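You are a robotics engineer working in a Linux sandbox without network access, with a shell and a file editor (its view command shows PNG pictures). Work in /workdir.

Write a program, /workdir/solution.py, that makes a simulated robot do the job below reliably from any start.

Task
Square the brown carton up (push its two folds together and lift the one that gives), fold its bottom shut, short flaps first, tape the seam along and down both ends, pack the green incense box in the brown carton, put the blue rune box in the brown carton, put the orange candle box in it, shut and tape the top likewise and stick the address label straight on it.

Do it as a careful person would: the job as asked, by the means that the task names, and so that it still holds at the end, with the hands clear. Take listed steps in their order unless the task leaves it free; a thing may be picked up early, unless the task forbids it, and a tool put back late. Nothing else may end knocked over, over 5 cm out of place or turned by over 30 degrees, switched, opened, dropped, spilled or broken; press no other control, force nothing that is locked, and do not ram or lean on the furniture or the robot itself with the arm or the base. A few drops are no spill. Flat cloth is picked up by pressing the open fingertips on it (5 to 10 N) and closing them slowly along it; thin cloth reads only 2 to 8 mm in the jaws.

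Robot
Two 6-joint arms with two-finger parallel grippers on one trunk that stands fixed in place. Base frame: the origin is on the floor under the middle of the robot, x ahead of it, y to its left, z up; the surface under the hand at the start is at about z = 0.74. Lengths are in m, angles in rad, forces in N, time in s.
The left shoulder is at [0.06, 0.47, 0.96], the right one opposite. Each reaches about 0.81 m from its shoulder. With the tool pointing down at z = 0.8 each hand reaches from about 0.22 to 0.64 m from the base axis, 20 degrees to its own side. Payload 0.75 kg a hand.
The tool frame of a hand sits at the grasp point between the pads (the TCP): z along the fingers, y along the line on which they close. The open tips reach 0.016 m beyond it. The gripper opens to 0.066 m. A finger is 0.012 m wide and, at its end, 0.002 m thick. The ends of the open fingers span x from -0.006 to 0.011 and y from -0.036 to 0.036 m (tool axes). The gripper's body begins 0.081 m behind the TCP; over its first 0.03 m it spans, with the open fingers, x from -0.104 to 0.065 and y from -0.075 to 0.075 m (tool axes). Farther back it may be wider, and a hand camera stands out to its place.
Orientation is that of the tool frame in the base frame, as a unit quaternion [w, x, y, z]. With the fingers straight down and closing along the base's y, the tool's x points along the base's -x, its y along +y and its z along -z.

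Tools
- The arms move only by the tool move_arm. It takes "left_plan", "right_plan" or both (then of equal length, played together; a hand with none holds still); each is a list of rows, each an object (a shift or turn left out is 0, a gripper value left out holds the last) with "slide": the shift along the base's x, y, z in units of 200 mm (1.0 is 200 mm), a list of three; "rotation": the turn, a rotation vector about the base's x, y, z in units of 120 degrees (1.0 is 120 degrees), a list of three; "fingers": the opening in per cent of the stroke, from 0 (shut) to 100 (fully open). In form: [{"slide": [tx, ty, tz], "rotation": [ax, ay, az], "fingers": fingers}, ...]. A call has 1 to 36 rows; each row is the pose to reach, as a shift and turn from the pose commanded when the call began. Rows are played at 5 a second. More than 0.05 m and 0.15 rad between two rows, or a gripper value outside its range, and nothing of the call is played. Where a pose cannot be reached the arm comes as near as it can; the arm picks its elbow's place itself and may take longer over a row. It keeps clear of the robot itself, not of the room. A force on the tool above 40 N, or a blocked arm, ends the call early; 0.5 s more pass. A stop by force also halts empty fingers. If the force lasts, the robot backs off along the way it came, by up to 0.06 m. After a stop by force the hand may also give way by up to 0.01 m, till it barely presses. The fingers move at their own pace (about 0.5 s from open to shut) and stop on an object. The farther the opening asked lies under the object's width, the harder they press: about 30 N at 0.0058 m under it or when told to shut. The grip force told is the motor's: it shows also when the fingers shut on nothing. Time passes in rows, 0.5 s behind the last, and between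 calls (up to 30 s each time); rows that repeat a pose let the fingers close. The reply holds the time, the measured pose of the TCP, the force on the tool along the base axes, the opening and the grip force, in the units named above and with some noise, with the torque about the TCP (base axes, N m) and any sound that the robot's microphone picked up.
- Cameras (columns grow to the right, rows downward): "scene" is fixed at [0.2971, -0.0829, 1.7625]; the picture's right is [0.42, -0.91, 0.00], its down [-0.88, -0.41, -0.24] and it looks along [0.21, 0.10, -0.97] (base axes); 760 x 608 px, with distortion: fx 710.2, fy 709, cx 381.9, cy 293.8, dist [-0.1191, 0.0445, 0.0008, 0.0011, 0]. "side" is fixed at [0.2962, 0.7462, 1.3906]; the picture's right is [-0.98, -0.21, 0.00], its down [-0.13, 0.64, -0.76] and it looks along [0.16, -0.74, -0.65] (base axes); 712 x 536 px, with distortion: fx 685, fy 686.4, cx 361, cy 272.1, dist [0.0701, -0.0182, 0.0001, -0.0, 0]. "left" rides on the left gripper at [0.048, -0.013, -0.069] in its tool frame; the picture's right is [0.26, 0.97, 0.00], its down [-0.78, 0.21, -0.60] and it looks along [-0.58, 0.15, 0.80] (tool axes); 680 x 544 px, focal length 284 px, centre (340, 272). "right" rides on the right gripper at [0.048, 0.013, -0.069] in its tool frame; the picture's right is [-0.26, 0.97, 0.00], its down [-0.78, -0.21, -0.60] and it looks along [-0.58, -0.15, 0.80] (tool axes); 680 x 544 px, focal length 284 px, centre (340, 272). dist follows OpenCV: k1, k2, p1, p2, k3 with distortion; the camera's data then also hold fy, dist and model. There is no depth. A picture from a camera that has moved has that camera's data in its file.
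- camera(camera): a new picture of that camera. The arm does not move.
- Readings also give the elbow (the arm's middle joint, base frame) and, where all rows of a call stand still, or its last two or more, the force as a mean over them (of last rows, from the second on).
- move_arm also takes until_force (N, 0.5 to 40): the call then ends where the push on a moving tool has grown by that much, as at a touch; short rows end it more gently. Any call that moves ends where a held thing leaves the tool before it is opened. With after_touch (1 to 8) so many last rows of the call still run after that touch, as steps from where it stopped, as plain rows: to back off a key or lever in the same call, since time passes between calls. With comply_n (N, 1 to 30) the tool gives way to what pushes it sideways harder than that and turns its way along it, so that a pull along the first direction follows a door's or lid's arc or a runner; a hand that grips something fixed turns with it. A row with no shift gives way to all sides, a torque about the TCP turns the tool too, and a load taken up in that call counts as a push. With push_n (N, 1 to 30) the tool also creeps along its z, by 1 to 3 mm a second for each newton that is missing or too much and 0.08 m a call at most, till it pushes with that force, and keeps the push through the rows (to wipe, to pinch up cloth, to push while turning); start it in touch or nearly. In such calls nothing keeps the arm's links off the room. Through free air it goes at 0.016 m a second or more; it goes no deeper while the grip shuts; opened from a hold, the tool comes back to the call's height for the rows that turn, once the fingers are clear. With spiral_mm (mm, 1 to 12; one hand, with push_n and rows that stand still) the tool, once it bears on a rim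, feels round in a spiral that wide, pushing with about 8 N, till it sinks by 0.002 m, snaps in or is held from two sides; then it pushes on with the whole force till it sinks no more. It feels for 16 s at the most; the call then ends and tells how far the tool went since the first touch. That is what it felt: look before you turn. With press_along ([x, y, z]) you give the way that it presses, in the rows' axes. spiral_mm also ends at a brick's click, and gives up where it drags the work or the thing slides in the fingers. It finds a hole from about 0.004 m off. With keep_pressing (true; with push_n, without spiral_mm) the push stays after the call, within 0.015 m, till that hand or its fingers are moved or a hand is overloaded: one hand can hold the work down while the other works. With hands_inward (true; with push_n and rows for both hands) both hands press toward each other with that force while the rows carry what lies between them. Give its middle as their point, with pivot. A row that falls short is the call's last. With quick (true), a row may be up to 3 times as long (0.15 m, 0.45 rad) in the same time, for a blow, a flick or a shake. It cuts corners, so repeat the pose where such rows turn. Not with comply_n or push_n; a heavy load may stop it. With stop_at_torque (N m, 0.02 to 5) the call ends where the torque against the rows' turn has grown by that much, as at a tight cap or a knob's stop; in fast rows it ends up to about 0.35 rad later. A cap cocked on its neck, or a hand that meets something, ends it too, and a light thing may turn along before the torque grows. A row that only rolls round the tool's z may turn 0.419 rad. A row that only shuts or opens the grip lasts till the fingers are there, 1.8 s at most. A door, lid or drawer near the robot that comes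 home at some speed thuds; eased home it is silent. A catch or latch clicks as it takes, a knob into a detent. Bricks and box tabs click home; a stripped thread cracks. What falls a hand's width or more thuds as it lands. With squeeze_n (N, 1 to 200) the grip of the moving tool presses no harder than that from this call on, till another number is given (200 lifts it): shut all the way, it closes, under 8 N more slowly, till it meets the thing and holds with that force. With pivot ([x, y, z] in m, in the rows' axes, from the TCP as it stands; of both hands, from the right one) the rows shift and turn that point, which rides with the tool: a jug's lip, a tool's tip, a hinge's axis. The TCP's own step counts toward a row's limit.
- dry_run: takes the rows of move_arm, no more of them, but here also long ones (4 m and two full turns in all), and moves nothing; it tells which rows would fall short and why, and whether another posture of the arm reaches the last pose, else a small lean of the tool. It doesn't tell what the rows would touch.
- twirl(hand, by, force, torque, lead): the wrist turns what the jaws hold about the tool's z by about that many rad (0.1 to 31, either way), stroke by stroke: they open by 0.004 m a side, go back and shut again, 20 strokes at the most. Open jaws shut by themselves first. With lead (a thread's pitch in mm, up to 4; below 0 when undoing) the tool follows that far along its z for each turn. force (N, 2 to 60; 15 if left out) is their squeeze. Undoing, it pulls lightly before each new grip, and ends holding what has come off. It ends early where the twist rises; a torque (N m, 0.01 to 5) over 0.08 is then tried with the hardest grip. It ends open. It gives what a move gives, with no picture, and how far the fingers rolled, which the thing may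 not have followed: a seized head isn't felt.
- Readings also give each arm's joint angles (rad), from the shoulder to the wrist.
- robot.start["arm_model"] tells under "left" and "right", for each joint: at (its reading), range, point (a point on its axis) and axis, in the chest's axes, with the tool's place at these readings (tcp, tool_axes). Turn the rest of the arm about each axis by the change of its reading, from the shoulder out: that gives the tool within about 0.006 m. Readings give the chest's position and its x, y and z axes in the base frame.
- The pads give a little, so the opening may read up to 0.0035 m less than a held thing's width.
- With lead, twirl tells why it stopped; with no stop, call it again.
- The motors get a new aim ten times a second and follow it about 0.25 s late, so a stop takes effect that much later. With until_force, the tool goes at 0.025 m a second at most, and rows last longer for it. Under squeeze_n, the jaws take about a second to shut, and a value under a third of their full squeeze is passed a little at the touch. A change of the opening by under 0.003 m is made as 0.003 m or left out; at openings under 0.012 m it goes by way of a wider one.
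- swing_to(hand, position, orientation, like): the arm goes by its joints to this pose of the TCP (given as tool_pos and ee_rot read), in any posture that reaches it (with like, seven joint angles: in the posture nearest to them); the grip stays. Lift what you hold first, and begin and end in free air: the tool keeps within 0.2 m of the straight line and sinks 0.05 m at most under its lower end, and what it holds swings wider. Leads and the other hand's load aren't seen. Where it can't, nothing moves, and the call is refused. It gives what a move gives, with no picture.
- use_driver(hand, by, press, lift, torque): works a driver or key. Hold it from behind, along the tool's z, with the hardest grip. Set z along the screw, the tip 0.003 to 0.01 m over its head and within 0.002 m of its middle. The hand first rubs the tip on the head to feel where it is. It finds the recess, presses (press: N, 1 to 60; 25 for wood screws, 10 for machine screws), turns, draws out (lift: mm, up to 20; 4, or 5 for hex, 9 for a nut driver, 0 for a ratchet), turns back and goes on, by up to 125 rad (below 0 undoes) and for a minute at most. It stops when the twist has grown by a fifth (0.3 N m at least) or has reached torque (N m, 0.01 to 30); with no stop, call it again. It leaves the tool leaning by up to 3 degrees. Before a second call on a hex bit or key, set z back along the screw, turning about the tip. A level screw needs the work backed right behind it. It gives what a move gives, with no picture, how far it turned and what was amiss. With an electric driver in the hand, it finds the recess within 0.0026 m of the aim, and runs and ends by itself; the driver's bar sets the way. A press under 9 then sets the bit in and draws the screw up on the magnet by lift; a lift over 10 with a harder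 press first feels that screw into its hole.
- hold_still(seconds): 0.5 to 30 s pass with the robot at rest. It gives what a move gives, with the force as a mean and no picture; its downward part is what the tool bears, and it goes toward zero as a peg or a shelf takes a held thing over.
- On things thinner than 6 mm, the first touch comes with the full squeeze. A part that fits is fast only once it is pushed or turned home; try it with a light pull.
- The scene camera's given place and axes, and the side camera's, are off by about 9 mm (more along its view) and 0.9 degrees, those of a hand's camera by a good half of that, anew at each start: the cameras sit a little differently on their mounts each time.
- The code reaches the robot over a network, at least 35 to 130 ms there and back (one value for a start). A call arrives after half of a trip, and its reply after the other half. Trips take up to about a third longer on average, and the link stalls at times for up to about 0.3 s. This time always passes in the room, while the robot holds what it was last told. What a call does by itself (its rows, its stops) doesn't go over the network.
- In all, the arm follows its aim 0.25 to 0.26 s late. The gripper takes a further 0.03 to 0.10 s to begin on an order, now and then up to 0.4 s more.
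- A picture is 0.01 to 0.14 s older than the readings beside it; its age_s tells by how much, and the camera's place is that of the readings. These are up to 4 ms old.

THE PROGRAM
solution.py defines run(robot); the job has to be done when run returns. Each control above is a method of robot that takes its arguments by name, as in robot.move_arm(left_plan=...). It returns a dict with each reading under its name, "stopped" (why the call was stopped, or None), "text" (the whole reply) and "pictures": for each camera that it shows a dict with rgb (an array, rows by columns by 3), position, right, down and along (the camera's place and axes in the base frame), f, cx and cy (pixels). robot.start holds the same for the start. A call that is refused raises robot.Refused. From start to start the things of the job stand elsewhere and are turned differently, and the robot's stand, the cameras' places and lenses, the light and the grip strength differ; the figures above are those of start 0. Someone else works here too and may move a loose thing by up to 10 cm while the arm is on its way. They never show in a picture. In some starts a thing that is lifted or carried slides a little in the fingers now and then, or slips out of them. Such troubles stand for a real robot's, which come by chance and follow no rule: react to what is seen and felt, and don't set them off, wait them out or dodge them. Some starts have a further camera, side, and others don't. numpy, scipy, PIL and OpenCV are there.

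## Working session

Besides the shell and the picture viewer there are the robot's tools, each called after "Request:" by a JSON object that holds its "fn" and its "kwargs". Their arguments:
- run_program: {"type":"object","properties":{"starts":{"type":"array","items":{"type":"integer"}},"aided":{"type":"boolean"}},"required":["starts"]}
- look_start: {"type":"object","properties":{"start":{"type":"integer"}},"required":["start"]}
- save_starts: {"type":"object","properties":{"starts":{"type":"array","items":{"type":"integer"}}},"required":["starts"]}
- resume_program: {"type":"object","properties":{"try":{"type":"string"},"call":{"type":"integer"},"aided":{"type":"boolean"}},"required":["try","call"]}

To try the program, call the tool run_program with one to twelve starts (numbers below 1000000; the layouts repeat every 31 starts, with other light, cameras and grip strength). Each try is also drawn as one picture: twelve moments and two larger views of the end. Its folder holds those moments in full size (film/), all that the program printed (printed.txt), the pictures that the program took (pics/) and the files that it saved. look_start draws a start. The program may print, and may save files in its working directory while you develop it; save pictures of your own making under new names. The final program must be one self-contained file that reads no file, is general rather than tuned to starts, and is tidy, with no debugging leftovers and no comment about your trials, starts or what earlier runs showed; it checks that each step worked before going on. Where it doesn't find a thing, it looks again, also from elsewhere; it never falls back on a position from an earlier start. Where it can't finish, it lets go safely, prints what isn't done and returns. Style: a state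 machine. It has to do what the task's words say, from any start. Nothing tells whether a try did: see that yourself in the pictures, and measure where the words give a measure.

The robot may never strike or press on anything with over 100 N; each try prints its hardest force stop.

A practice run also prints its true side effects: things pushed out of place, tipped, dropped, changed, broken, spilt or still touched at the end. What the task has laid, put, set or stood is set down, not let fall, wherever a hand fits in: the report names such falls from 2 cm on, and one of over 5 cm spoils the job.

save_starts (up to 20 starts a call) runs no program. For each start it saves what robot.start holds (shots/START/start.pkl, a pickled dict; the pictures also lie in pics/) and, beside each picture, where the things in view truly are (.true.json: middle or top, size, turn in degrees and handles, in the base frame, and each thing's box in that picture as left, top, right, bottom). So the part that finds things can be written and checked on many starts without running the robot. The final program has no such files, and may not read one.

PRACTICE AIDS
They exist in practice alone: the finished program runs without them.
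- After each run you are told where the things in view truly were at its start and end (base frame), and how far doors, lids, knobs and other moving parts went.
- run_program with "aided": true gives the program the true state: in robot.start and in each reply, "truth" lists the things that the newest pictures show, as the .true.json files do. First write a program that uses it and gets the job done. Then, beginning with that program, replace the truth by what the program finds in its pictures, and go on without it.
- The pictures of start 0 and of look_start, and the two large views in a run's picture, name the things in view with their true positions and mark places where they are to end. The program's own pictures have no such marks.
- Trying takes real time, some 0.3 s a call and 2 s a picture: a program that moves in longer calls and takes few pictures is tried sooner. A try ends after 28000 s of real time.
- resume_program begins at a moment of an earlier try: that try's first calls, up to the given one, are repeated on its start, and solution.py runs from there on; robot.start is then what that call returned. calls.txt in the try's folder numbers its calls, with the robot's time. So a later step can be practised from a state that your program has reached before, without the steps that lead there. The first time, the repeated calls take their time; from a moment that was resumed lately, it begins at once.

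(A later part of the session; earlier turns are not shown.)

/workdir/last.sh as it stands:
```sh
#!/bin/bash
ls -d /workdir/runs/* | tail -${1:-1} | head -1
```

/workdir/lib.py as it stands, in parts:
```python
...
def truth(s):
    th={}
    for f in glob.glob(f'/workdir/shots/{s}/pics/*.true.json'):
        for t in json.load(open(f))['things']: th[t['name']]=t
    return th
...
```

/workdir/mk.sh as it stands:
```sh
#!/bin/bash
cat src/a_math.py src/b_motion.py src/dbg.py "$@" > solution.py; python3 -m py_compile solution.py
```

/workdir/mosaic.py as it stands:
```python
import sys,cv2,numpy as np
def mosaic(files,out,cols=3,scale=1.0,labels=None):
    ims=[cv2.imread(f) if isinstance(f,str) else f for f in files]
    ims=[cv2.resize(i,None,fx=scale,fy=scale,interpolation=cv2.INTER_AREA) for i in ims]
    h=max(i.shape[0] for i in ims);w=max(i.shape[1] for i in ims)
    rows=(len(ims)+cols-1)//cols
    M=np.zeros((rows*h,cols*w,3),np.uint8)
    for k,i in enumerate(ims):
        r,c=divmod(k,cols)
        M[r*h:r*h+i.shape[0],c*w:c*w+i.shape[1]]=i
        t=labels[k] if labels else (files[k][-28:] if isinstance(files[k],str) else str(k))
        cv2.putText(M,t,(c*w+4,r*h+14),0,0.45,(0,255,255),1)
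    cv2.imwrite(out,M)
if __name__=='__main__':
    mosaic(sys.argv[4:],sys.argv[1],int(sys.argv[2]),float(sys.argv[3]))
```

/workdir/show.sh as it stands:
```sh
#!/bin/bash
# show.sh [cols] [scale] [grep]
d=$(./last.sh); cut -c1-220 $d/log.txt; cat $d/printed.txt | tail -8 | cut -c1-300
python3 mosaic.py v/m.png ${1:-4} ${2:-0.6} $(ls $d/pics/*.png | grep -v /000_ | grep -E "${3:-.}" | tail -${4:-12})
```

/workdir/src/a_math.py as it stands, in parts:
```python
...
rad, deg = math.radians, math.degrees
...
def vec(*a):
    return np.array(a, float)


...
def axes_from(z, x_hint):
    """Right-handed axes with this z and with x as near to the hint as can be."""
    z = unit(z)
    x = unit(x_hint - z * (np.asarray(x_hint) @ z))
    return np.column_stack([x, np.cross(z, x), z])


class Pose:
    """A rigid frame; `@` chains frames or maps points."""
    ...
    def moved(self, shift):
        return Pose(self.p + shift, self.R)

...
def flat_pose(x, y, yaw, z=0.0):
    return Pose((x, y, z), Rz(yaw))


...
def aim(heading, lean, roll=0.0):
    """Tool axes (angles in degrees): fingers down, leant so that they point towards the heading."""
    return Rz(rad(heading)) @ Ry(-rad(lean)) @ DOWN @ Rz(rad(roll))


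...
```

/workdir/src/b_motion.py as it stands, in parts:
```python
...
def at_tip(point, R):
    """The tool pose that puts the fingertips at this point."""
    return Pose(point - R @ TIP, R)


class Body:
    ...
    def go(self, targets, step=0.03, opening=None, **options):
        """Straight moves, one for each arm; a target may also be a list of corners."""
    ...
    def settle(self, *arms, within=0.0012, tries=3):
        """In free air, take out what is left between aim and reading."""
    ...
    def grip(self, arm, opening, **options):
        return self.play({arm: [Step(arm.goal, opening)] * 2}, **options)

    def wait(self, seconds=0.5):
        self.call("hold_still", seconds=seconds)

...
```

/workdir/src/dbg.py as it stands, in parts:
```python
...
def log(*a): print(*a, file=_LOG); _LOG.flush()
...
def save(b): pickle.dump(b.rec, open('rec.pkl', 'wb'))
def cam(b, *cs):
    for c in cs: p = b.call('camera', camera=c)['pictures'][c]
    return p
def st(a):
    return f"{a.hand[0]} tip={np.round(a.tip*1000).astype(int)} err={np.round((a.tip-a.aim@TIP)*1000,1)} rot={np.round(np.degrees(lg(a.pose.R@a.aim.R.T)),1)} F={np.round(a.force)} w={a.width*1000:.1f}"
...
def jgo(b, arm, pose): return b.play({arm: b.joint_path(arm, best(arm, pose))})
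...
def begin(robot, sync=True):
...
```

View /workdir/v/m.png

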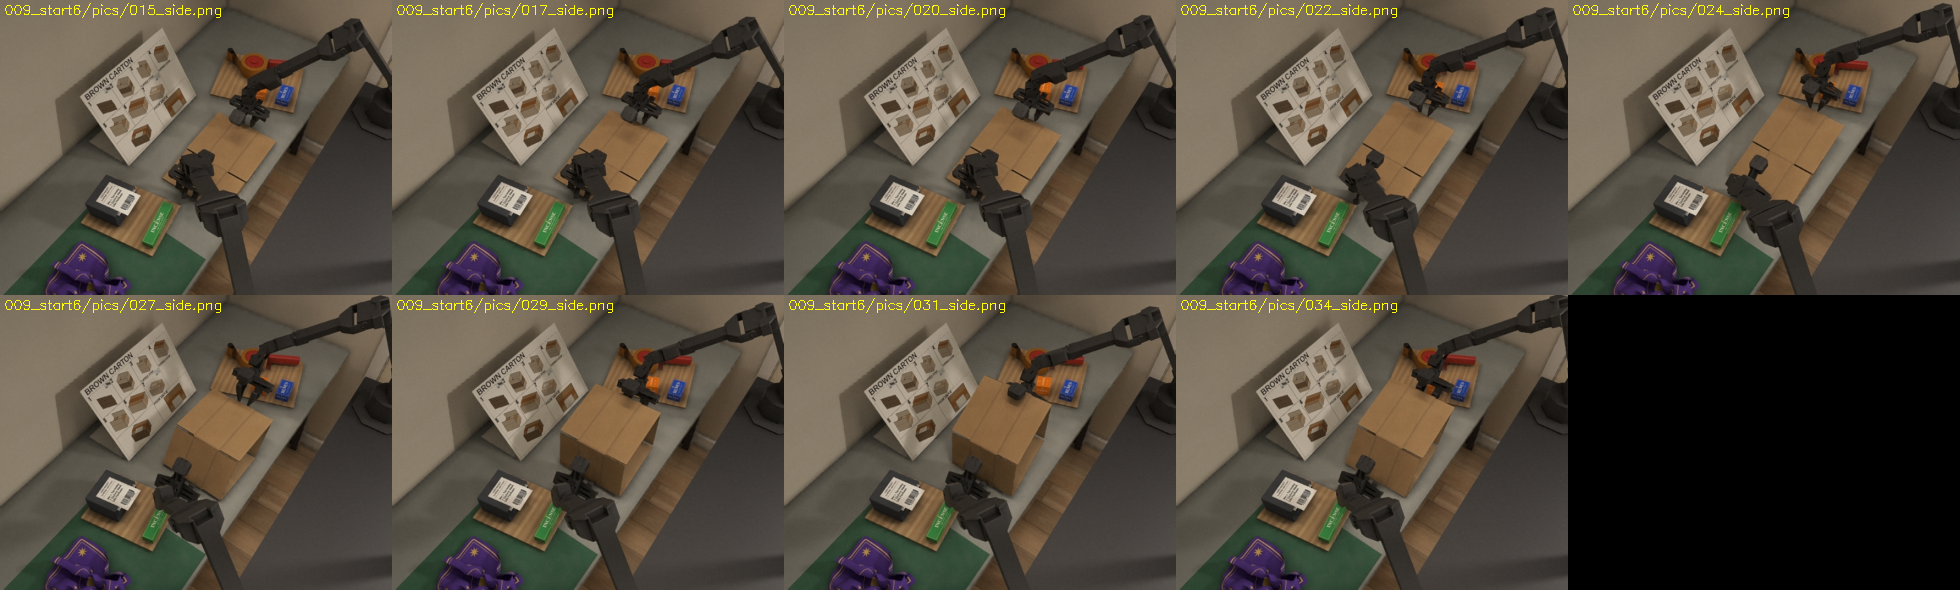

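```bash
cd /workdir; cat >> src/dbg.py <<'E'
def gun_true(b):
    t=b.truth['red tape gun']; return f"gun{'=' if 'red tape gun' in b.live else '~'} {t['centre']} yaw {t['yaw']} tilt {t['tilt']} h {t['handles'][0]} z {t['foot_top_z']}"
def names(b): return [t for n,t in b.truth.items() if n in b.live and not any(k in n for k in('carton','box','board','cloth','feeder','label','gun'))]
E
cat > ex/e7.py <<'E'
GRIP=Pose((-0.2,0.032,-0.008),axes_from(-Z,-X))   # tool in gun frame (origin: roller middle)
def run(robot):
    b=begin(robot); L,R=b.left,b.right
    G=flat_pose(0.569,-0.523,rad(27),0.778)@Pose((0.141,-0.05,0))
    T=G@GRIP
    b.go({L:at_tip(vec(0.35,0.3,0.95),aim(-40,20))})
    jgo(b,R,T.moved(Z*0.12)); b.go({R:T.moved(Z*0.05)},opening=0.05); b.settle(R); b.go({R:T},0.015); log(st(R))
    b.grip(R,0); log(st(R),R.squeeze); cam(b,'right'); log(gun_true(b))
    for dz in(0.01,0.03,0.08,0.15):
        b.go({R:T.moved(Z*dz)},0.01); log(st(R),np.round((R.goal-R.q)*1e3)); log('  ',gun_true(b))
    cam(b,'right','scene'); b.wait(3); log(gun_true(b))
    U=Pose((0.44,-0.19,0.87),np.column_stack([-Z,-Y,-X]))
    jgo(b,R,U@GRIP); log(st(R),np.round((R.goal-R.q)*1e3)); cam(b,'right','scene','side'); log(gun_true(b))
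    save(b)
E
./mk.sh ex/e7.py
```

```text
(no output)
```

Request:
{"fn": "run_program", "kwargs": {"starts": [6], "aided": true}}

```text
start 6: the program ran to its end; ended at 28 s after 21 calls; force stops 0; side effects: order gun is still touched; picture: runs/010_start6/film.png
truly, at the start (base frame, m): brown carton middle [0.465, 0.035, 0.742], turned -90.0 degrees; green incense box middle [0.488, 0.293, 0.762], turned -78.0 degrees; brown carton inside top [0.42, 0.035, 0.818], turned -90.0 degrees; blue rune box middle [0.417, -0.432, 0.765], turned -78.0 degrees; orange candle box middle [0.508, -0.388, 0.774], turned -67.0 degrees; address label middle [0.622, 0.315, 0.824], turned -81.0 degrees; brown carton back bottom flap middle [0.376, -0.115, 0.751], turned to 0.0 degrees (shut 90.0, open 0.0); brown carton left bottom flap middle [0.38, 0.07, 0.748], turned to 0.0 degrees (shut 90.0, open 0.0); brown carton front bottom flap middle [0.376, 0.035, 0.742], turned to 0.0 degrees (shut 90.0, open 0.0); brown carton back wall middle [0.465, -0.115, 0.751], turned to 178.0 degrees (shut 90.0, open 0.0); brown carton left wall middle [0.465, 0.07, 0.748], turned to 2.0 degrees (shut 90.0, open 0.0); brown carton left top flap middle [0.55, 0.07, 0.748], turned to 0.0 degrees (shut 90.0, open 0.0); brown carton back top flap middle [0.554, -0.115, 0.751], turned to 0.0 degrees (shut 90.0, open 0.0); brown carton front top flap middle [0.554, 0.035, 0.742], turned to 0.0 degrees (shut 90.0, open 0.0); order board middle [0.587, 0.309, 0.744], turned -81.0 degrees
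truly, at the end (base frame, m): green incense box middle [0.488, 0.293, 0.762], turned -78.0 degrees; brown carton inside top [0.42, 0.035, 0.818], turned -90.0 degrees; blue rune box middle [0.417, -0.432, 0.765], turned -78.0 degrees; orange candle box middle [0.508, -0.388, 0.774], turned -67.0 degrees; address label middle [0.622, 0.315, 0.824], turned -81.0 degrees; red tape gun middle [0.479, -0.237, 1.001], turned 0.0 degrees; brown carton left bottom flap middle [0.38, 0.07, 0.748], turned to 0.0 degrees (shut 90.0, open 0.0); brown carton back wall middle [0.465, -0.115, 0.751], turned to 178.0 degrees (shut 90.0, open 0.0); order board middle [0.587, 0.309, 0.744], turned -81.0 degrees; brown carton back bottom flap middle [0.376, -0.115, 0.751], turned to 0.0 degrees (shut 90.0, open 0.0); brown carton left wall middle [0.465, 0.07, 0.748], turned to 2.0 degrees (shut 90.0, open 0.0); brown carton back top flap middle [0.554, -0.115, 0.751], turned to 0.0 degrees (shut 90.0, open 0.0); brown carton front bottom flap middle [0.376, 0.035, 0.742], turned to 0.0 degrees (shut 90.0, open 0.0); label feeder middle [0.647, 0.319, 0.786], turned -81.0 degrees; purple moon cloth middle [0.518, 0.555, 0.763], its own corners [[0.45, 0.593, 0.74], [0.437, 0.482, 0.741], [0.657, 0.464, 0.74], [0.576, 0.664, 0.74]], 38% lying open; brown carton left top flap middle [0.55, 0.07, 0.748], turned to 0.0 degrees (shut 90.0, open 0.0)
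truly, parts that move: brown carton back bottom flap turns from 90 (shut) to 0 (open) degrees: 0 at the start, 0 to 0 on the way, 0 at the end; brown carton left bottom flap turns from 90 (shut) to 0 (open) degrees: 0 at the start, 0 to 0 on the way, 0 at the end; brown carton front bottom flap turns from 90 (shut) to 0 (open) degrees: 0 at the start, 0 to 0 on the way, 0 at the end; brown carton back wall turns from 90 (shut) to 0 (open) degrees: 178 at the start, 178 to 178 on the way, 178 at the end; brown carton left wall turns from 90 (shut) to 0 (open) degrees: 2 at the start, 2 to 2 on the way, 2 at the end; brown carton left top flap turns from 90 (shut) to 0 (open) degrees: 0 at the start, 0 to 0 on the way, 0 at the end; brown carton back top flap turns from 90 (shut) to 0 (open) degrees: 0 at the start, 0 to 0 on the way, 0 at the end; brown carton front top flap turns from 90 (shut) to 0 (open) degrees: 0 at the start, 0 to 0 on the way, 0 at the end
```

```bash
cd /workdir; ./show.sh 3 0.8
```

```text
r tip=[ 522 -567  754] err=[-0.8  0.4  0. ] rot=[-0.2 -0.2  0.2] F=[-1. -0.  3.] w=49.9
r tip=[ 521 -566  753] err=[-1.7  0.7 -1.2] rot=[-0.1  0.1  0.2] F=[-6.  1.  3.] w=21.8 33.1
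gun= [0.569, -0.522, 0.778] yaw 27.0 tilt 0 h [0.493, -0.58, 0.778] z [0.749, 0.807]
r tip=[ 517 -566  758] err=[-5.6  1.1 -6.4] rot=[-0.   1.1  0.2] F=[ 3. -1. -9.] w=21.8 [-2. -9. -9.  6. -1. -3.]
   gun= [0.565, -0.522, 0.782] yaw 27.0 tilt 1 h [0.49, -0.579, 0.784] z [0.749, 0.814]
r tip=[ 518 -566  778] err=[-4.   0.7 -6.1] rot=[-0.3  1.1  0.3] F=[-0. -1. -9.] w=21.8 [ -4. -11.  -3.  10.  -4.  -5.]
   gun= [0.568, -0.521, 0.795] yaw 27.0 tilt 7 h [0.493, -0.578, 0.807] z [0.746, 0.844]
r tip=[ 518 -565  827] err=[-4.   1.8 -6.7] rot=[-0.2  0.8 -0.1] F=[ 1. -0. -9.] w=21.8 [ -5.  -7. -14.   6.   7. -10.]
   gun= [0.568, -0.52, 0.828] yaw 26.0 tilt 21 h [0.498, -0.575, 0.862] z [0.744, 0.912]
r tip=[ 519 -566  896] err=[-3.2  1.2 -8. ] rot=[-0.2  1.  -0.2] F=[ 1. -1. -9.] w=21.6 [ -4.  -9. -13.   7.   5. -10.]
   gun= [0.564, -0.523, 0.879] yaw 27.0 tilt 38 h [0.506, -0.571, 0.936] z [0.762, 0.996]
gun= [0.565, -0.523, 0.881] yaw 26.0 tilt 37 h [0.506, -0.571, 0.938] z [0.764, 0.998]
r tip=[ 462 -220 1060] err=[ -1.9   2.5 -12.8] rot=[-0.5  1.7  0.7] F=[ 5.  7. -8.] w=21.6 [ -4. -11. -13.  -5.  16.  -8.]
gun= [0.479, -0.237, 1.001] yaw 0.0 tilt 125 h [0.425, -0.22, 1.078] z [0.857, 1.145]
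```

View /workdir/v/m.png

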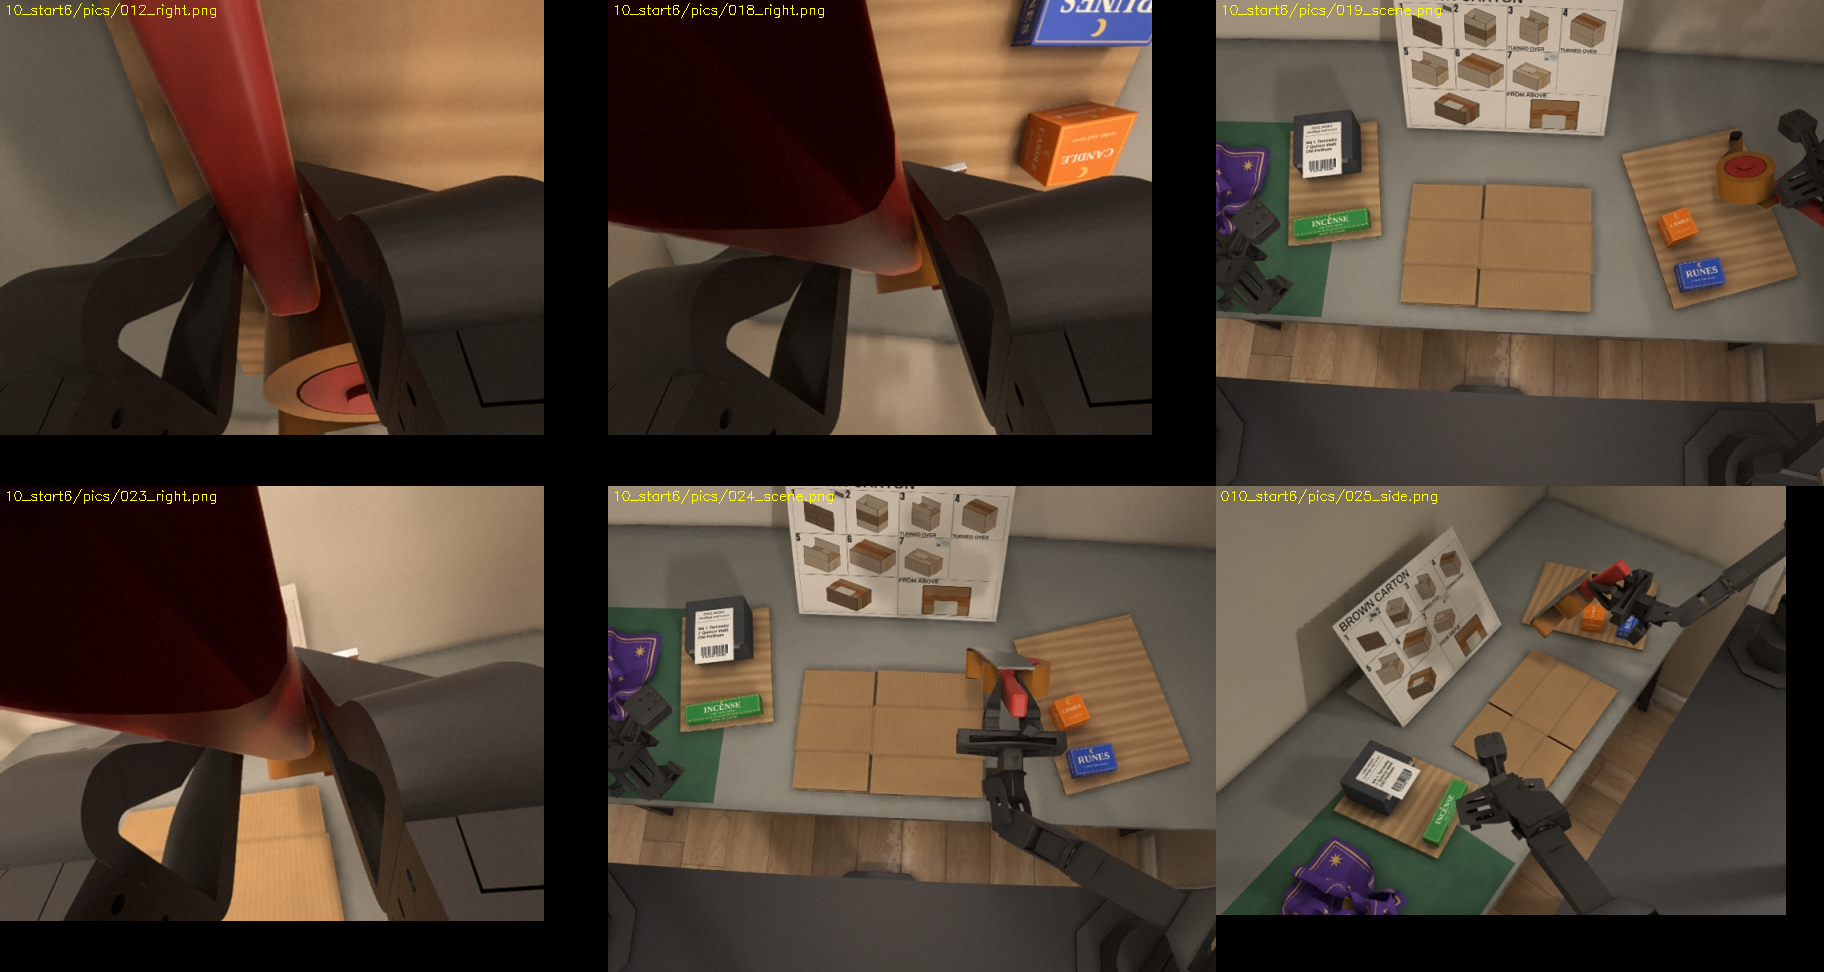

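```bash
cd /workdir && ls && cat src/a_math.py
```

```text
__pycache__
an1.py
an2.py
an3.py
an4.py
ex
last.sh
lib.py
mk.sh
mosaic.py
pics
runs
shots
show.sh
solution.py
src
start0
v
import math

import cv2
import numpy as np
from scipy import ndimage
from scipy.optimize import least_squares
from scipy.spatial.transform import Rotation

X, Y, Z = np.eye(3)
rad, deg = math.radians, math.degrees


# ------------------------------------------------------------------ geometry

def vec(*a):
    return np.array(a, float)


def norm(v):
    return float(np.linalg.norm(v))


def unit(v):
    return np.asarray(v, float) / norm(v)


def wrap(a):
    return (a + math.pi) % (2 * math.pi) - math.pi


def rv(v):
    """Rotation matrix of a rotation vector."""
    return cv2.Rodrigues(np.asarray(v, float))[0]


def lg(R):
    """Rotation vector of a rotation matrix."""
    w = vec(R[2, 1] - R[1, 2], R[0, 2] - R[2, 0], R[1, 0] - R[0, 1]) / 2
    s, c = norm(w), (R[0, 0] + R[1, 1] + R[2, 2] - 1) / 2
    if c < -0.9:
        return Rotation.from_matrix(R).as_rotvec()
    return w if s < 1e-9 else w * (math.atan2(s, c) / s)


def Rx(a):
    c, s = math.cos(a), math.sin(a)
    return np.array([[1, 0, 0], [0, c, -s], [0, s, c]])


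def Ry(a):
    c, s = math.cos(a), math.sin(a)
    return np.array([[c, 0, s], [0, 1, 0], [-s, 0, c]])


def Rz(a):
    c, s = math.cos(a), math.sin(a)
    return np.array([[c, -s, 0], [s, c, 0], [0, 0, 1]])


def from_quat(q):
    return Rotation.from_quat([q[1], q[2], q[3], q[0]]).as_matrix()


def to_quat(R):
    return [float(v) for v in np.roll(Rotation.from_matrix(R).as_quat(), 1)]


def axes_from(z, x_hint):
    """Right-handed axes with this z and with x as near to the hint as can be."""
    z = unit(z)
    x = unit(x_hint - z * (np.asarray(x_hint) @ z))
    return np.column_stack([x, np.cross(z, x), z])


class Pose:
    """A rigid frame; `@` chains frames or maps points."""

    def __init__(self, p=(0, 0, 0), R=None):
        self.p = np.array(p, float)
        self.R = np.eye(3) if R is None else R

    def __matmul__(self, other):
        if isinstance(other, Pose):
            return Pose(self.p + self.R @ other.p, self.R @ other.R)
        return np.asarray(other, float) @ self.R.T + self.p

    def inv(self):
        return Pose(-self.R.T @ self.p, self.R.T)

    def moved(self, shift):
        return Pose(self.p + shift, self.R)

    def toward(self, other, t):
        return Pose(self.p + (other.p - self.p) * t, rv(lg(other.R @ self.R.T) * t) @ self.R)

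    def gap(self, other):
        return norm(other.p - self.p), norm(lg(other.R @ self.R.T))

    @property
    def yaw(self):
        return math.atan2(self.R[1, 0], self.R[0, 0])


def flat_pose(x, y, yaw, z=0.0):
    return Pose((x, y, z), Rz(yaw))


DOWN = axes_from(-Z, -X)


def aim(heading, lean, roll=0.0):
    """Tool axes (angles in degrees): fingers down, leant so that they point towards the heading."""
    return Rz(rad(heading)) @ Ry(-rad(lean)) @ DOWN @ Rz(rad(roll))


# ------------------------------------------------------------------ arm model

HANDS = ("left", "right")
SIDE = {"left": 1.0, "right": -1.0}
UPPER_ARM, FOREARM, HAND_LENGTH, ELBOW_BEND = 0.30594, 0.3, 0.1997, 0.1974
LIMITS = np.array([[-3.054, 3.054], [-1.815, 1.2217], [0.035, 3.107],
                   [-3.054, 3.054], [-1.8326, 2.199], [-3.054, 3.054]])
STIFFNESS = vec(43, 265, 227, 10.4, 37, 10.4)
TIP = vec(0.0025, 0, 0.016)


def shoulder(hand):
    return vec(0.06, 0.47 * SIDE[hand], 0.96)


def chain(hand, q):
    """Tool pose, joint axes and a point on each axis."""
    m, s = -SIDE[hand], shoulder(hand)
    R = Rz(m * q[0]) @ Ry(q[1] + ELBOW_BEND)
    elbow, pitch = s + R[:, 2] * UPPER_ARM, R[:, 1]
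    R = R @ Ry(q[2] - ELBOW_BEND)
    wrist, fore = elbow + R[:, 2] * FOREARM, R[:, 2]
    R = R @ Rz(m * q[3])
    nod = R[:, 1]
    R = R @ Ry(q[4]) @ Rz(m * q[5])
    return (Pose(wrist + R[:, 2] * HAND_LENGTH, R), np.array([m * Z, pitch, pitch, m * fore, nod, m * R[:, 2]]),
            np.array([s, s, elbow, wrist, wrist, wrist]))


def fk(hand, q):
    return chain(hand, q)[0]


def jacobian(hand, q):
    tool, axes, points = chain(hand, q)
    return tool, np.vstack([np.cross(axes, tool.p - points).T, axes.T])


def ik(hand, pose):
    """Both wrist postures that give this pose; none where it is too far."""
    m = -SIDE[hand]
    w = pose.p - pose.R[:, 2] * HAND_LENGTH - shoulder(hand)
    c = (w @ w - UPPER_ARM ** 2 - FOREARM ** 2) / (2 * UPPER_ARM * FOREARM)
    if abs(c) > 1:
        return []
    waist, elbow = math.atan2(w[1], w[0]), math.acos(c)
    lift = math.atan2(math.hypot(w[0], w[1]), w[2]) - math.atan2(FOREARM * math.sin(elbow), UPPER_ARM + FOREARM * c)
    M = (Rz(waist) @ Ry(lift + elbow)).T @ pose.R
    nod = math.acos(max(-1.0, min(1.0, M[2, 2])))
    return [vec(m * waist, lift - ELBOW_BEND, elbow + ELBOW_BEND, m * math.atan2(s * M[1, 2], s * M[0, 2]), s * nod,
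                m * math.atan2(s * M[2, 1], -s * M[2, 0])) for s in (1, -1)]


def slack(q):
    """How far the nearest joint is from its end."""
    return float(np.min(np.minimum(q - LIMITS[:, 0], LIMITS[:, 1] - q)))


def follow(hand, q, pose):
    """The posture near q that gives the pose; damped, so that it stays calm where the wrist is straight."""
    weight = vec(1, 1, 1, 0.2, 0.2, 0.2)
    for _ in range(8):
        tool, J = jacobian(hand, q)
        error = np.r_[pose.p - tool.p, lg(pose.R @ tool.R.T)] * weight
        if norm(error) < 5e-5:
            break
        J = J * weight[:, None]
        q = np.clip(q + np.linalg.solve(J.T @ J + 0.02 ** 2 * np.eye(6), J.T @ error),
                    LIMITS[:, 0] + 0.03, LIMITS[:, 1] - 0.03)
    return q


def gravity_torque(hand, q):
    tool, axes, points = chain(hand, q)
    s, elbow, wrist = points[0], points[2], points[3]
    links = [(0.8, s + (elbow - s) * 0.7), (0.32, elbow + (wrist - elbow) * 0.35), (0.41, elbow + (wrist - elbow) * 0.8),
             (0.1, wrist + tool.R[:, 2] * 0.04), (0.55, wrist + tool.R[:, 2] * 0.1 - tool.R[:, 0] * 0.01)]
    torque, mass, moment = np.zeros(6), 0.0, np.zeros(3)
    for j in range(5, 0, -1):
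        mass, moment = mass + links[j - 1][0], moment + links[j - 1][0] * links[j - 1][1]
        arm = moment - mass * points[j]
        torque[j] = 9.81 * (arm[0] * axes[j][1] - arm[1] * axes[j][0])
    return torque


def sag_and_friction(hand, q):
    """How far a joint's command has to lead its reading: against gravity, and against friction."""
    g = gravity_torque(hand, q)
    sag = vec(0, -1.85, 0.9, 0, -1.0, 0) - vec(0, 2.85, 2.9, 16, 7, 0) * g
    return sag * 1e-3, vec(4.9, 4.0 + 1.2 * abs(g[1]), 8.5, 4.3, 3.2, 7.5) * 1e-3
```

```bash
cd /workdir && cat src/b_motion.py && cat src/dbg.py && cat mk.sh show.sh last.sh
```

```text
# ------------------------------------------------------------------ motion

class Trouble(Exception):
    """A step did not turn out as it should."""


class Arm:
    """One soft arm: where it is, where it is meant to be, and the command that takes it there."""

    def __init__(self, hand):
        self.hand, self.side = hand, SIDE[hand]
        self.offsets = np.zeros(6)      # true joint angles less their readings
        self.mount = Pose()             # true place of the hand's camera in its told frame
        self.read = self.goal = self.sent = None
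        self.rub = np.zeros(6)          # the side on which each joint's friction bears
        self.trim = np.zeros(6)         # what feedback has added to the command
        self.load = None                # (weight in N, its place in the tool frame)
        self.width = self.squeeze = 0.0
        self.force = np.zeros(3)

    def take(self, reply):
        q = np.delete(np.array(reply[self.hand + "_joint angles"], float), 2)
        tool, J = jacobian(self.hand, q)
        self.read = q + np.linalg.pinv(J[:3], 0.05) @ (np.array(reply[self.hand + "_tool_pos"]) - tool.p)
        self.width, self.squeeze = reply[self.hand + "_gripper_width"], reply[self.hand + "_finger_force"]
        self.force = np.array(reply[self.hand + "_wrist_force"], float)

    def restart(self, reply):
        """The robot has put its command where the arm stands."""
        self.sent = Pose(reply[self.hand + "_tool_pos"], from_quat(reply[self.hand + "_ee_rot"]))
        self.goal, self.rub, self.trim = self.q, np.zeros(6), np.zeros(6)

    @property
    def q(self):
        return self.read + self.offsets

    @property
    def pose(self):
        return fk(self.hand, self.q)

    @property
    def aim(self):
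        return fk(self.hand, self.goal)

    @property
    def tip(self):
        return self.pose @ TIP

    def command(self, q, push=None):
        """The pose to ask for so that the arm goes to posture q, bearing its load and pushing with (force, point)."""
        self.rub = np.clip(self.rub + (q - self.goal) / 0.002, -1, 1)
        self.goal = q
        sag, friction = sag_and_friction(self.hand, q)
        lead = sag + friction * self.rub + self.trim
        tool, J = jacobian(self.hand, q)
        for force, point in ([(self.load[0] * Z, self.load[1])] if self.load else []) + ([push] if push else []):
            lead = lead + J.T @ np.r_[force, np.cross(tool.R @ point, force)] / STIFFNESS
        return fk(self.hand, np.clip(q - self.offsets + lead, LIMITS[:, 0] + 0.003, LIMITS[:, 1] - 0.003))


class Step:
    """One row of a plan: a posture, with a gripper opening (m) and a push if they are wanted."""

    def __init__(self, q, opening=None, push=None):
        self.q, self.opening, self.push = q, opening, push


def line(start, end, step):
    """Poses from start (left out) to end, at most a step (m) apart."""
    shift, turn = start.gap(end)
    n = max(1, math.ceil(shift / step), math.ceil(turn / min(0.12, step * 6)))
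    return [start.toward(end, (i + 1) / n) for i in range(n)]


def at_tip(point, R):
    """The tool pose that puts the fingertips at this point."""
    return Pose(point - R @ TIP, R)


class Body:
    """Both arms and the cameras, in true (calibrated) coordinates."""

    STROKE = 0.066

    def __init__(self, robot):
        self.robot = robot
        self.arms = {hand: Arm(hand) for hand in HANDS}
        self.left, self.right = self.arms["left"], self.arms["right"]
        self.reply = robot.start
        for arm in self.arms.values():
            arm.take(self.reply)
            arm.restart(self.reply)

    def call(self, name, **arguments):
        reply = getattr(self.robot, name)(**arguments)
        if "left_tool_pos" in reply:
            self.reply = reply
            for arm in self.arms.values():
                arm.take(reply)
        return reply

    def swing(self, arm, q):
        """Go to a posture by the joints; this also fixes what the command is."""
        arm.goal, arm.rub, arm.trim = q, np.sign(q - arm.q), np.zeros(6)
        pose = arm.command(q)
        self.call("swing_to", hand=arm.hand, position=pose.p.tolist(), orientation=to_quat(pose.R),
                  like=np.insert(q - arm.offsets, 2, 0).tolist())
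        arm.sent = pose

    def play(self, plans, **options):
        """Play lists of steps, one for each arm, together. Tells whether they ran to their end."""
        count = max(len(steps) for steps in plans.values())
        rows = {arm: [] for arm in plans}
        last = {arm: arm.sent for arm in plans}
        for i in range(count):
            steps = {arm: plan[min(i, len(plan) - 1)] for arm, plan in plans.items()}
            poses = {arm: arm.command(step.q, step.push) for arm, step in steps.items()}
            gaps = [last[arm].gap(poses[arm]) for arm in plans]
            parts = max(1, max(math.ceil(max(shift / 0.048, turn / 0.145)) for shift, turn in gaps))
            for arm in plans:
                rows[arm] += [(last[arm].toward(poses[arm], (k + 1) / parts), steps[arm].opening) for k in range(parts)]
            last = poses
        for first in range(0, len(rows[next(iter(plans))]), 36):
            arguments = dict(options)
            for arm in plans:
                base, arguments[arm.hand + "_plan"] = arm.sent, []
                for arm.sent, opening in rows[arm][first:first + 36]:
                    row = {"slide": ((arm.sent.p - base.p) / 0.2).tolist(),
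                           "rotation": (lg(arm.sent.R @ base.R.T) / rad(120)).tolist()}
                    if opening is not None:
                        row["fingers"] = float(np.clip(opening / self.STROKE * 100, 0, 100))
                    arguments[arm.hand + "_plan"].append(row)
            reply = self.call("move_arm", **arguments)
            if reply["stopped"]:
                for arm in plans:
                    arm.restart(reply)
                return False
        return True

    @staticmethod
    def steps(arm, poses, opening=None, push=None):
        q, plan = arm.goal, []
        for pose in poses:
            q = follow(arm.hand, q, pose)
            plan.append(Step(q, opening, push))
        return plan

    def trace(self, paths, opening=None, **options):
        """Follow lists of poses, one list for each arm."""
        return self.play({arm: self.steps(arm, poses, opening) for arm, poses in paths.items()}, **options)

    def go(self, targets, step=0.03, opening=None, **options):
        """Straight moves, one for each arm; a target may also be a list of corners."""
        targets = {arm: t if isinstance(t, list) else [t] for arm, t in targets.items()}
        paths, last = {arm: [] for arm in targets}, {arm: arm.aim for arm in targets}
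        for i in range(max(len(t) for t in targets.values())):
            ends = {arm: t[min(i, len(t) - 1)] for arm, t in targets.items()}
            n = max(len(line(last[arm], ends[arm], step)) for arm in targets)
            for arm in targets:
                paths[arm] += [last[arm].toward(ends[arm], (k + 1) / n) for k in range(n)]
            last = ends
        return self.trace(paths, opening, **options)

    def settle(self, *arms, within=0.0012, tries=3):
        """In free air, take out what is left between aim and reading."""
        for _ in range(tries):
            off = [arm for arm in arms if norm(arm.tip - arm.aim @ TIP) > within or arm.pose.gap(arm.aim)[1] > 0.012]
            if not off:
                break
            for arm in off:
                error = arm.goal - arm.q
                matters = np.abs(error) > vec(1, 1, 1.5, 2.5, 2.5, 5) * 1e-3
                turning = matters & (np.sign(error) != np.sign(arm.rub))
                arm.rub = np.where(matters, np.sign(error), arm.rub)
                arm.trim = np.clip(arm.trim + np.where(turning, 0.3, 0.9) * error * matters, -0.06, 0.06)
            self.play({arm: [Step(arm.goal)] for arm in off})

    def grip(self, arm, opening, **options):
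        return self.play({arm: [Step(arm.goal, opening)] * 2}, **options)

    def wait(self, seconds=0.5):
        self.call("hold_still", seconds=seconds)

    def joint_path(self, arm, q):
        """Steps that turn all joints evenly to posture q."""
        start, n = arm.goal, 1
        while True:
            poses = [fk(arm.hand, start + (q - start) * i / n) for i in range(n + 1)]
            worst = max(max(shift / 0.04, turn / 0.13) for shift, turn in (a.gap(b) for a, b in zip(poses, poses[1:])))
            if worst <= 1 and np.abs(q - start).max() / n < 0.2:
                return [Step(start + (q - start) * (i + 1) / n) for i in range(n)]
            n = max(n + 1, math.ceil(n * worst))


# ---- debugging aids (experiments only)
import pickle
np.set_printoptions(precision=4, suppress=True, linewidth=170)
_LOG = open('log.txt', 'w')
def log(*a): print(*a, file=_LOG); _LOG.flush()
_call = Body.call
def _dcall(self, name, **kw):
    if not hasattr(self, 'rec'): self.rec = []; self.truth = {t['name']: t for t in self.robot.start.get('truth', [])}; self.live = set()
    r = _call(self, name, **kw)
    for t in r.get('truth', []): self.truth[t['name']] = t
    self.live = {t['name'] for t in r.get('truth', [])}
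    self.rec.append((name, kw, {k: v for k, v in r.items() if k != 'pictures'}, {h: (a.sent.p, a.sent.R, a.goal, a.offsets) for h, a in self.arms.items()}))
    if r.get('stopped'): log(len(self.rec), 'STOP', r['stopped'][:150])
    for k in r:
        if 'sound' in k or 'hear' in k or 'micro' in k: log(len(self.rec), k, r[k])
    return r
Body.call = _dcall
def save(b): pickle.dump(b.rec, open('rec.pkl', 'wb'))
def cam(b, *cs):
    for c in cs: p = b.call('camera', camera=c)['pictures'][c]
    return p
def st(a):
    return f"{a.hand[0]} tip={np.round(a.tip*1000).astype(int)} err={np.round((a.tip-a.aim@TIP)*1000,1)} rot={np.round(np.degrees(lg(a.pose.R@a.aim.R.T)),1)} F={np.round(a.force)} w={a.width*1000:.1f}"
def cart(b):
    T = b.truth; s = f'#{len(b.rec)} '
    if 'brown carton' in T: t = T['brown carton']; s += f"C{'=' if 'brown carton' in b.live else '~'}{t['centre']} yaw {t['yaw']} tilt {t['tilt']} "
    for n, t in sorted(T.items()):
        if 'now' in t and n in b.live and (abs(t['now']) > 1.5): s += ''.join(w[0] for w in n.split()[2:]) + '=' + str(int(t['now'])) + ' '
    return s
def best(arm, pose):
    c = [q for q in ik(arm.hand, pose) if slack(q) > 0.02]
    return min(c, key=lambda q: np.abs(q - arm.goal).sum())
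def jgo(b, arm, pose): return b.play({arm: b.joint_path(arm, best(arm, pose))})
OFF6 = {'left': np.radians([1.3, 1., -1.3, -3.6, 0.3, -1.3]), 'right': np.radians([0.5, 0.1, 0, -1.7, 0.5, -5.6])}
def begin(robot, sync=True):
    b = Body(robot)
    for h, a in b.arms.items(): a.offsets = OFF6[h]; a.goal = a.q
    if sync:
        for a in b.arms.values(): b.swing(a, a.q + vec(0, -0.03, 0, 0, 0, 0))
    else:
        for a in b.arms.values():
            a.sent = fk(a.hand, a.read + sag_and_friction(a.hand, a.read)[0])
        b.wait()
    return b
def touch(b, arms):
    """lower onto the table, give the height error"""
    pass
def gun_true(b):
    t=b.truth['red tape gun']; return f"gun{'=' if 'red tape gun' in b.live else '~'} {t['centre']} yaw {t['yaw']} tilt {t['tilt']} h {t['handles'][0]} z {t['foot_top_z']}"
def names(b): return [t for n,t in b.truth.items() if n in b.live and not any(k in n for k in('carton','box','board','cloth','feeder','label','gun'))]
#!/bin/bash
cat src/a_math.py src/b_motion.py src/dbg.py "$@" > solution.py; python3 -m py_compile solution.py
#!/bin/bash
# show.sh [cols] [scale] [grep]
d=$(./last.sh); cut -c1-220 $d/log.txt; cat $d/printed.txt | tail -8 | cut -c1-300
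python3 mosaic.py v/m.png ${1:-4} ${2:-0.6} $(ls $d/pics/*.png | grep -v /000_ | grep -E "${3:-.}" | tail -${4:-12})
#!/bin/bash
ls -d /workdir/runs/* | tail -${1:-1} | head -1
```

```bash
cd /workdir && cat ex/e6.py ex/e7.py; ls runs
```

```text
def run(robot):
    b=begin(robot); L,R=b.left,b.right
    x=0.465; yl=0.145; yp=-0.075; yr=-0.225
    RL=aim(-90,0); RR=aim(90,0)
    def to(l,r,step=0.03,**k): b.go({L:at_tip(vec(*l),RL),R:at_tip(vec(*r),RR)},step,**k)
    def rep(t): log(t,st(L)); log('   ',st(R)); log('   ',cart(b))
    to((x,yl+0.025,0.82),(x,yr-0.025,0.82),opening=0.03); rep('above'); b.settle(L,R); rep('settled')
    to((x,yl+0.025,0.736),(x,yr-0.025,0.736),0.015); rep('touch')
    zl,zr=L.tip[2]+0.002,R.tip[2]+0.002
    to((x,yl+0.025,zl),(x,yr-0.025,zr)); b.settle(L,R); rep('hover')
    to((x,yl+0.003,zl),(x,yr-0.002,zr),0.005); rep('push'); cam(b,'side')
    for th in (10,20,35,50,70,90,105):
        sh=0.06*min(1,max(0,th-20)/50)
        RL=aim(-90,50*min(1,max(0,th-20)/50)); RR=aim(90,30*min(1,max(0,th-20)/50))
        r=0.15 if th<40 else 0.13
        to((x,yl+0.003-sh,zl+0.003*(th>30)),(x,yp-sh-r*math.cos(rad(th))-0.002,zr+0.11*math.sin(rad(th))),0.006)
        cam(b,'side'); rep(th)
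    b.go({R:R.aim.moved(vec(0,-0.1,0))},0.01)
    cam(b,'side'); rep('free'); b.wait(10); rep('later')
    save(b)
GRIP=Pose((-0.2,0.032,-0.008),axes_from(-Z,-X))   # tool in gun frame (origin: roller middle)
def run(robot):
    b=begin(robot); L,R=b.left,b.right
    G=flat_pose(0.569,-0.523,rad(27),0.778)@Pose((0.141,-0.05,0))
    T=G@GRIP
    b.go({L:at_tip(vec(0.35,0.3,0.95),aim(-40,20))})
    jgo(b,R,T.moved(Z*0.12)); b.go({R:T.moved(Z*0.05)},opening=0.05); b.settle(R); b.go({R:T},0.015); log(st(R))
    b.grip(R,0); log(st(R),R.squeeze); cam(b,'right'); log(gun_true(b))
    for dz in(0.01,0.03,0.08,0.15):
        b.go({R:T.moved(Z*dz)},0.01); log(st(R),np.round((R.goal-R.q)*1e3)); log('  ',gun_true(b))
    cam(b,'right','scene'); b.wait(3); log(gun_true(b))
    U=Pose((0.44,-0.19,0.87),np.column_stack([-Z,-Y,-X]))
    jgo(b,R,U@GRIP); log(st(R),np.round((R.goal-R.q)*1e3)); cam(b,'right','scene','side'); log(gun_true(b))
    save(b)
003_start6
004_start16
005_start6
006_start13
006_start6
007_start37
007_start6
008_start0
008_start16
008_start20
009_start6
010_start6
```

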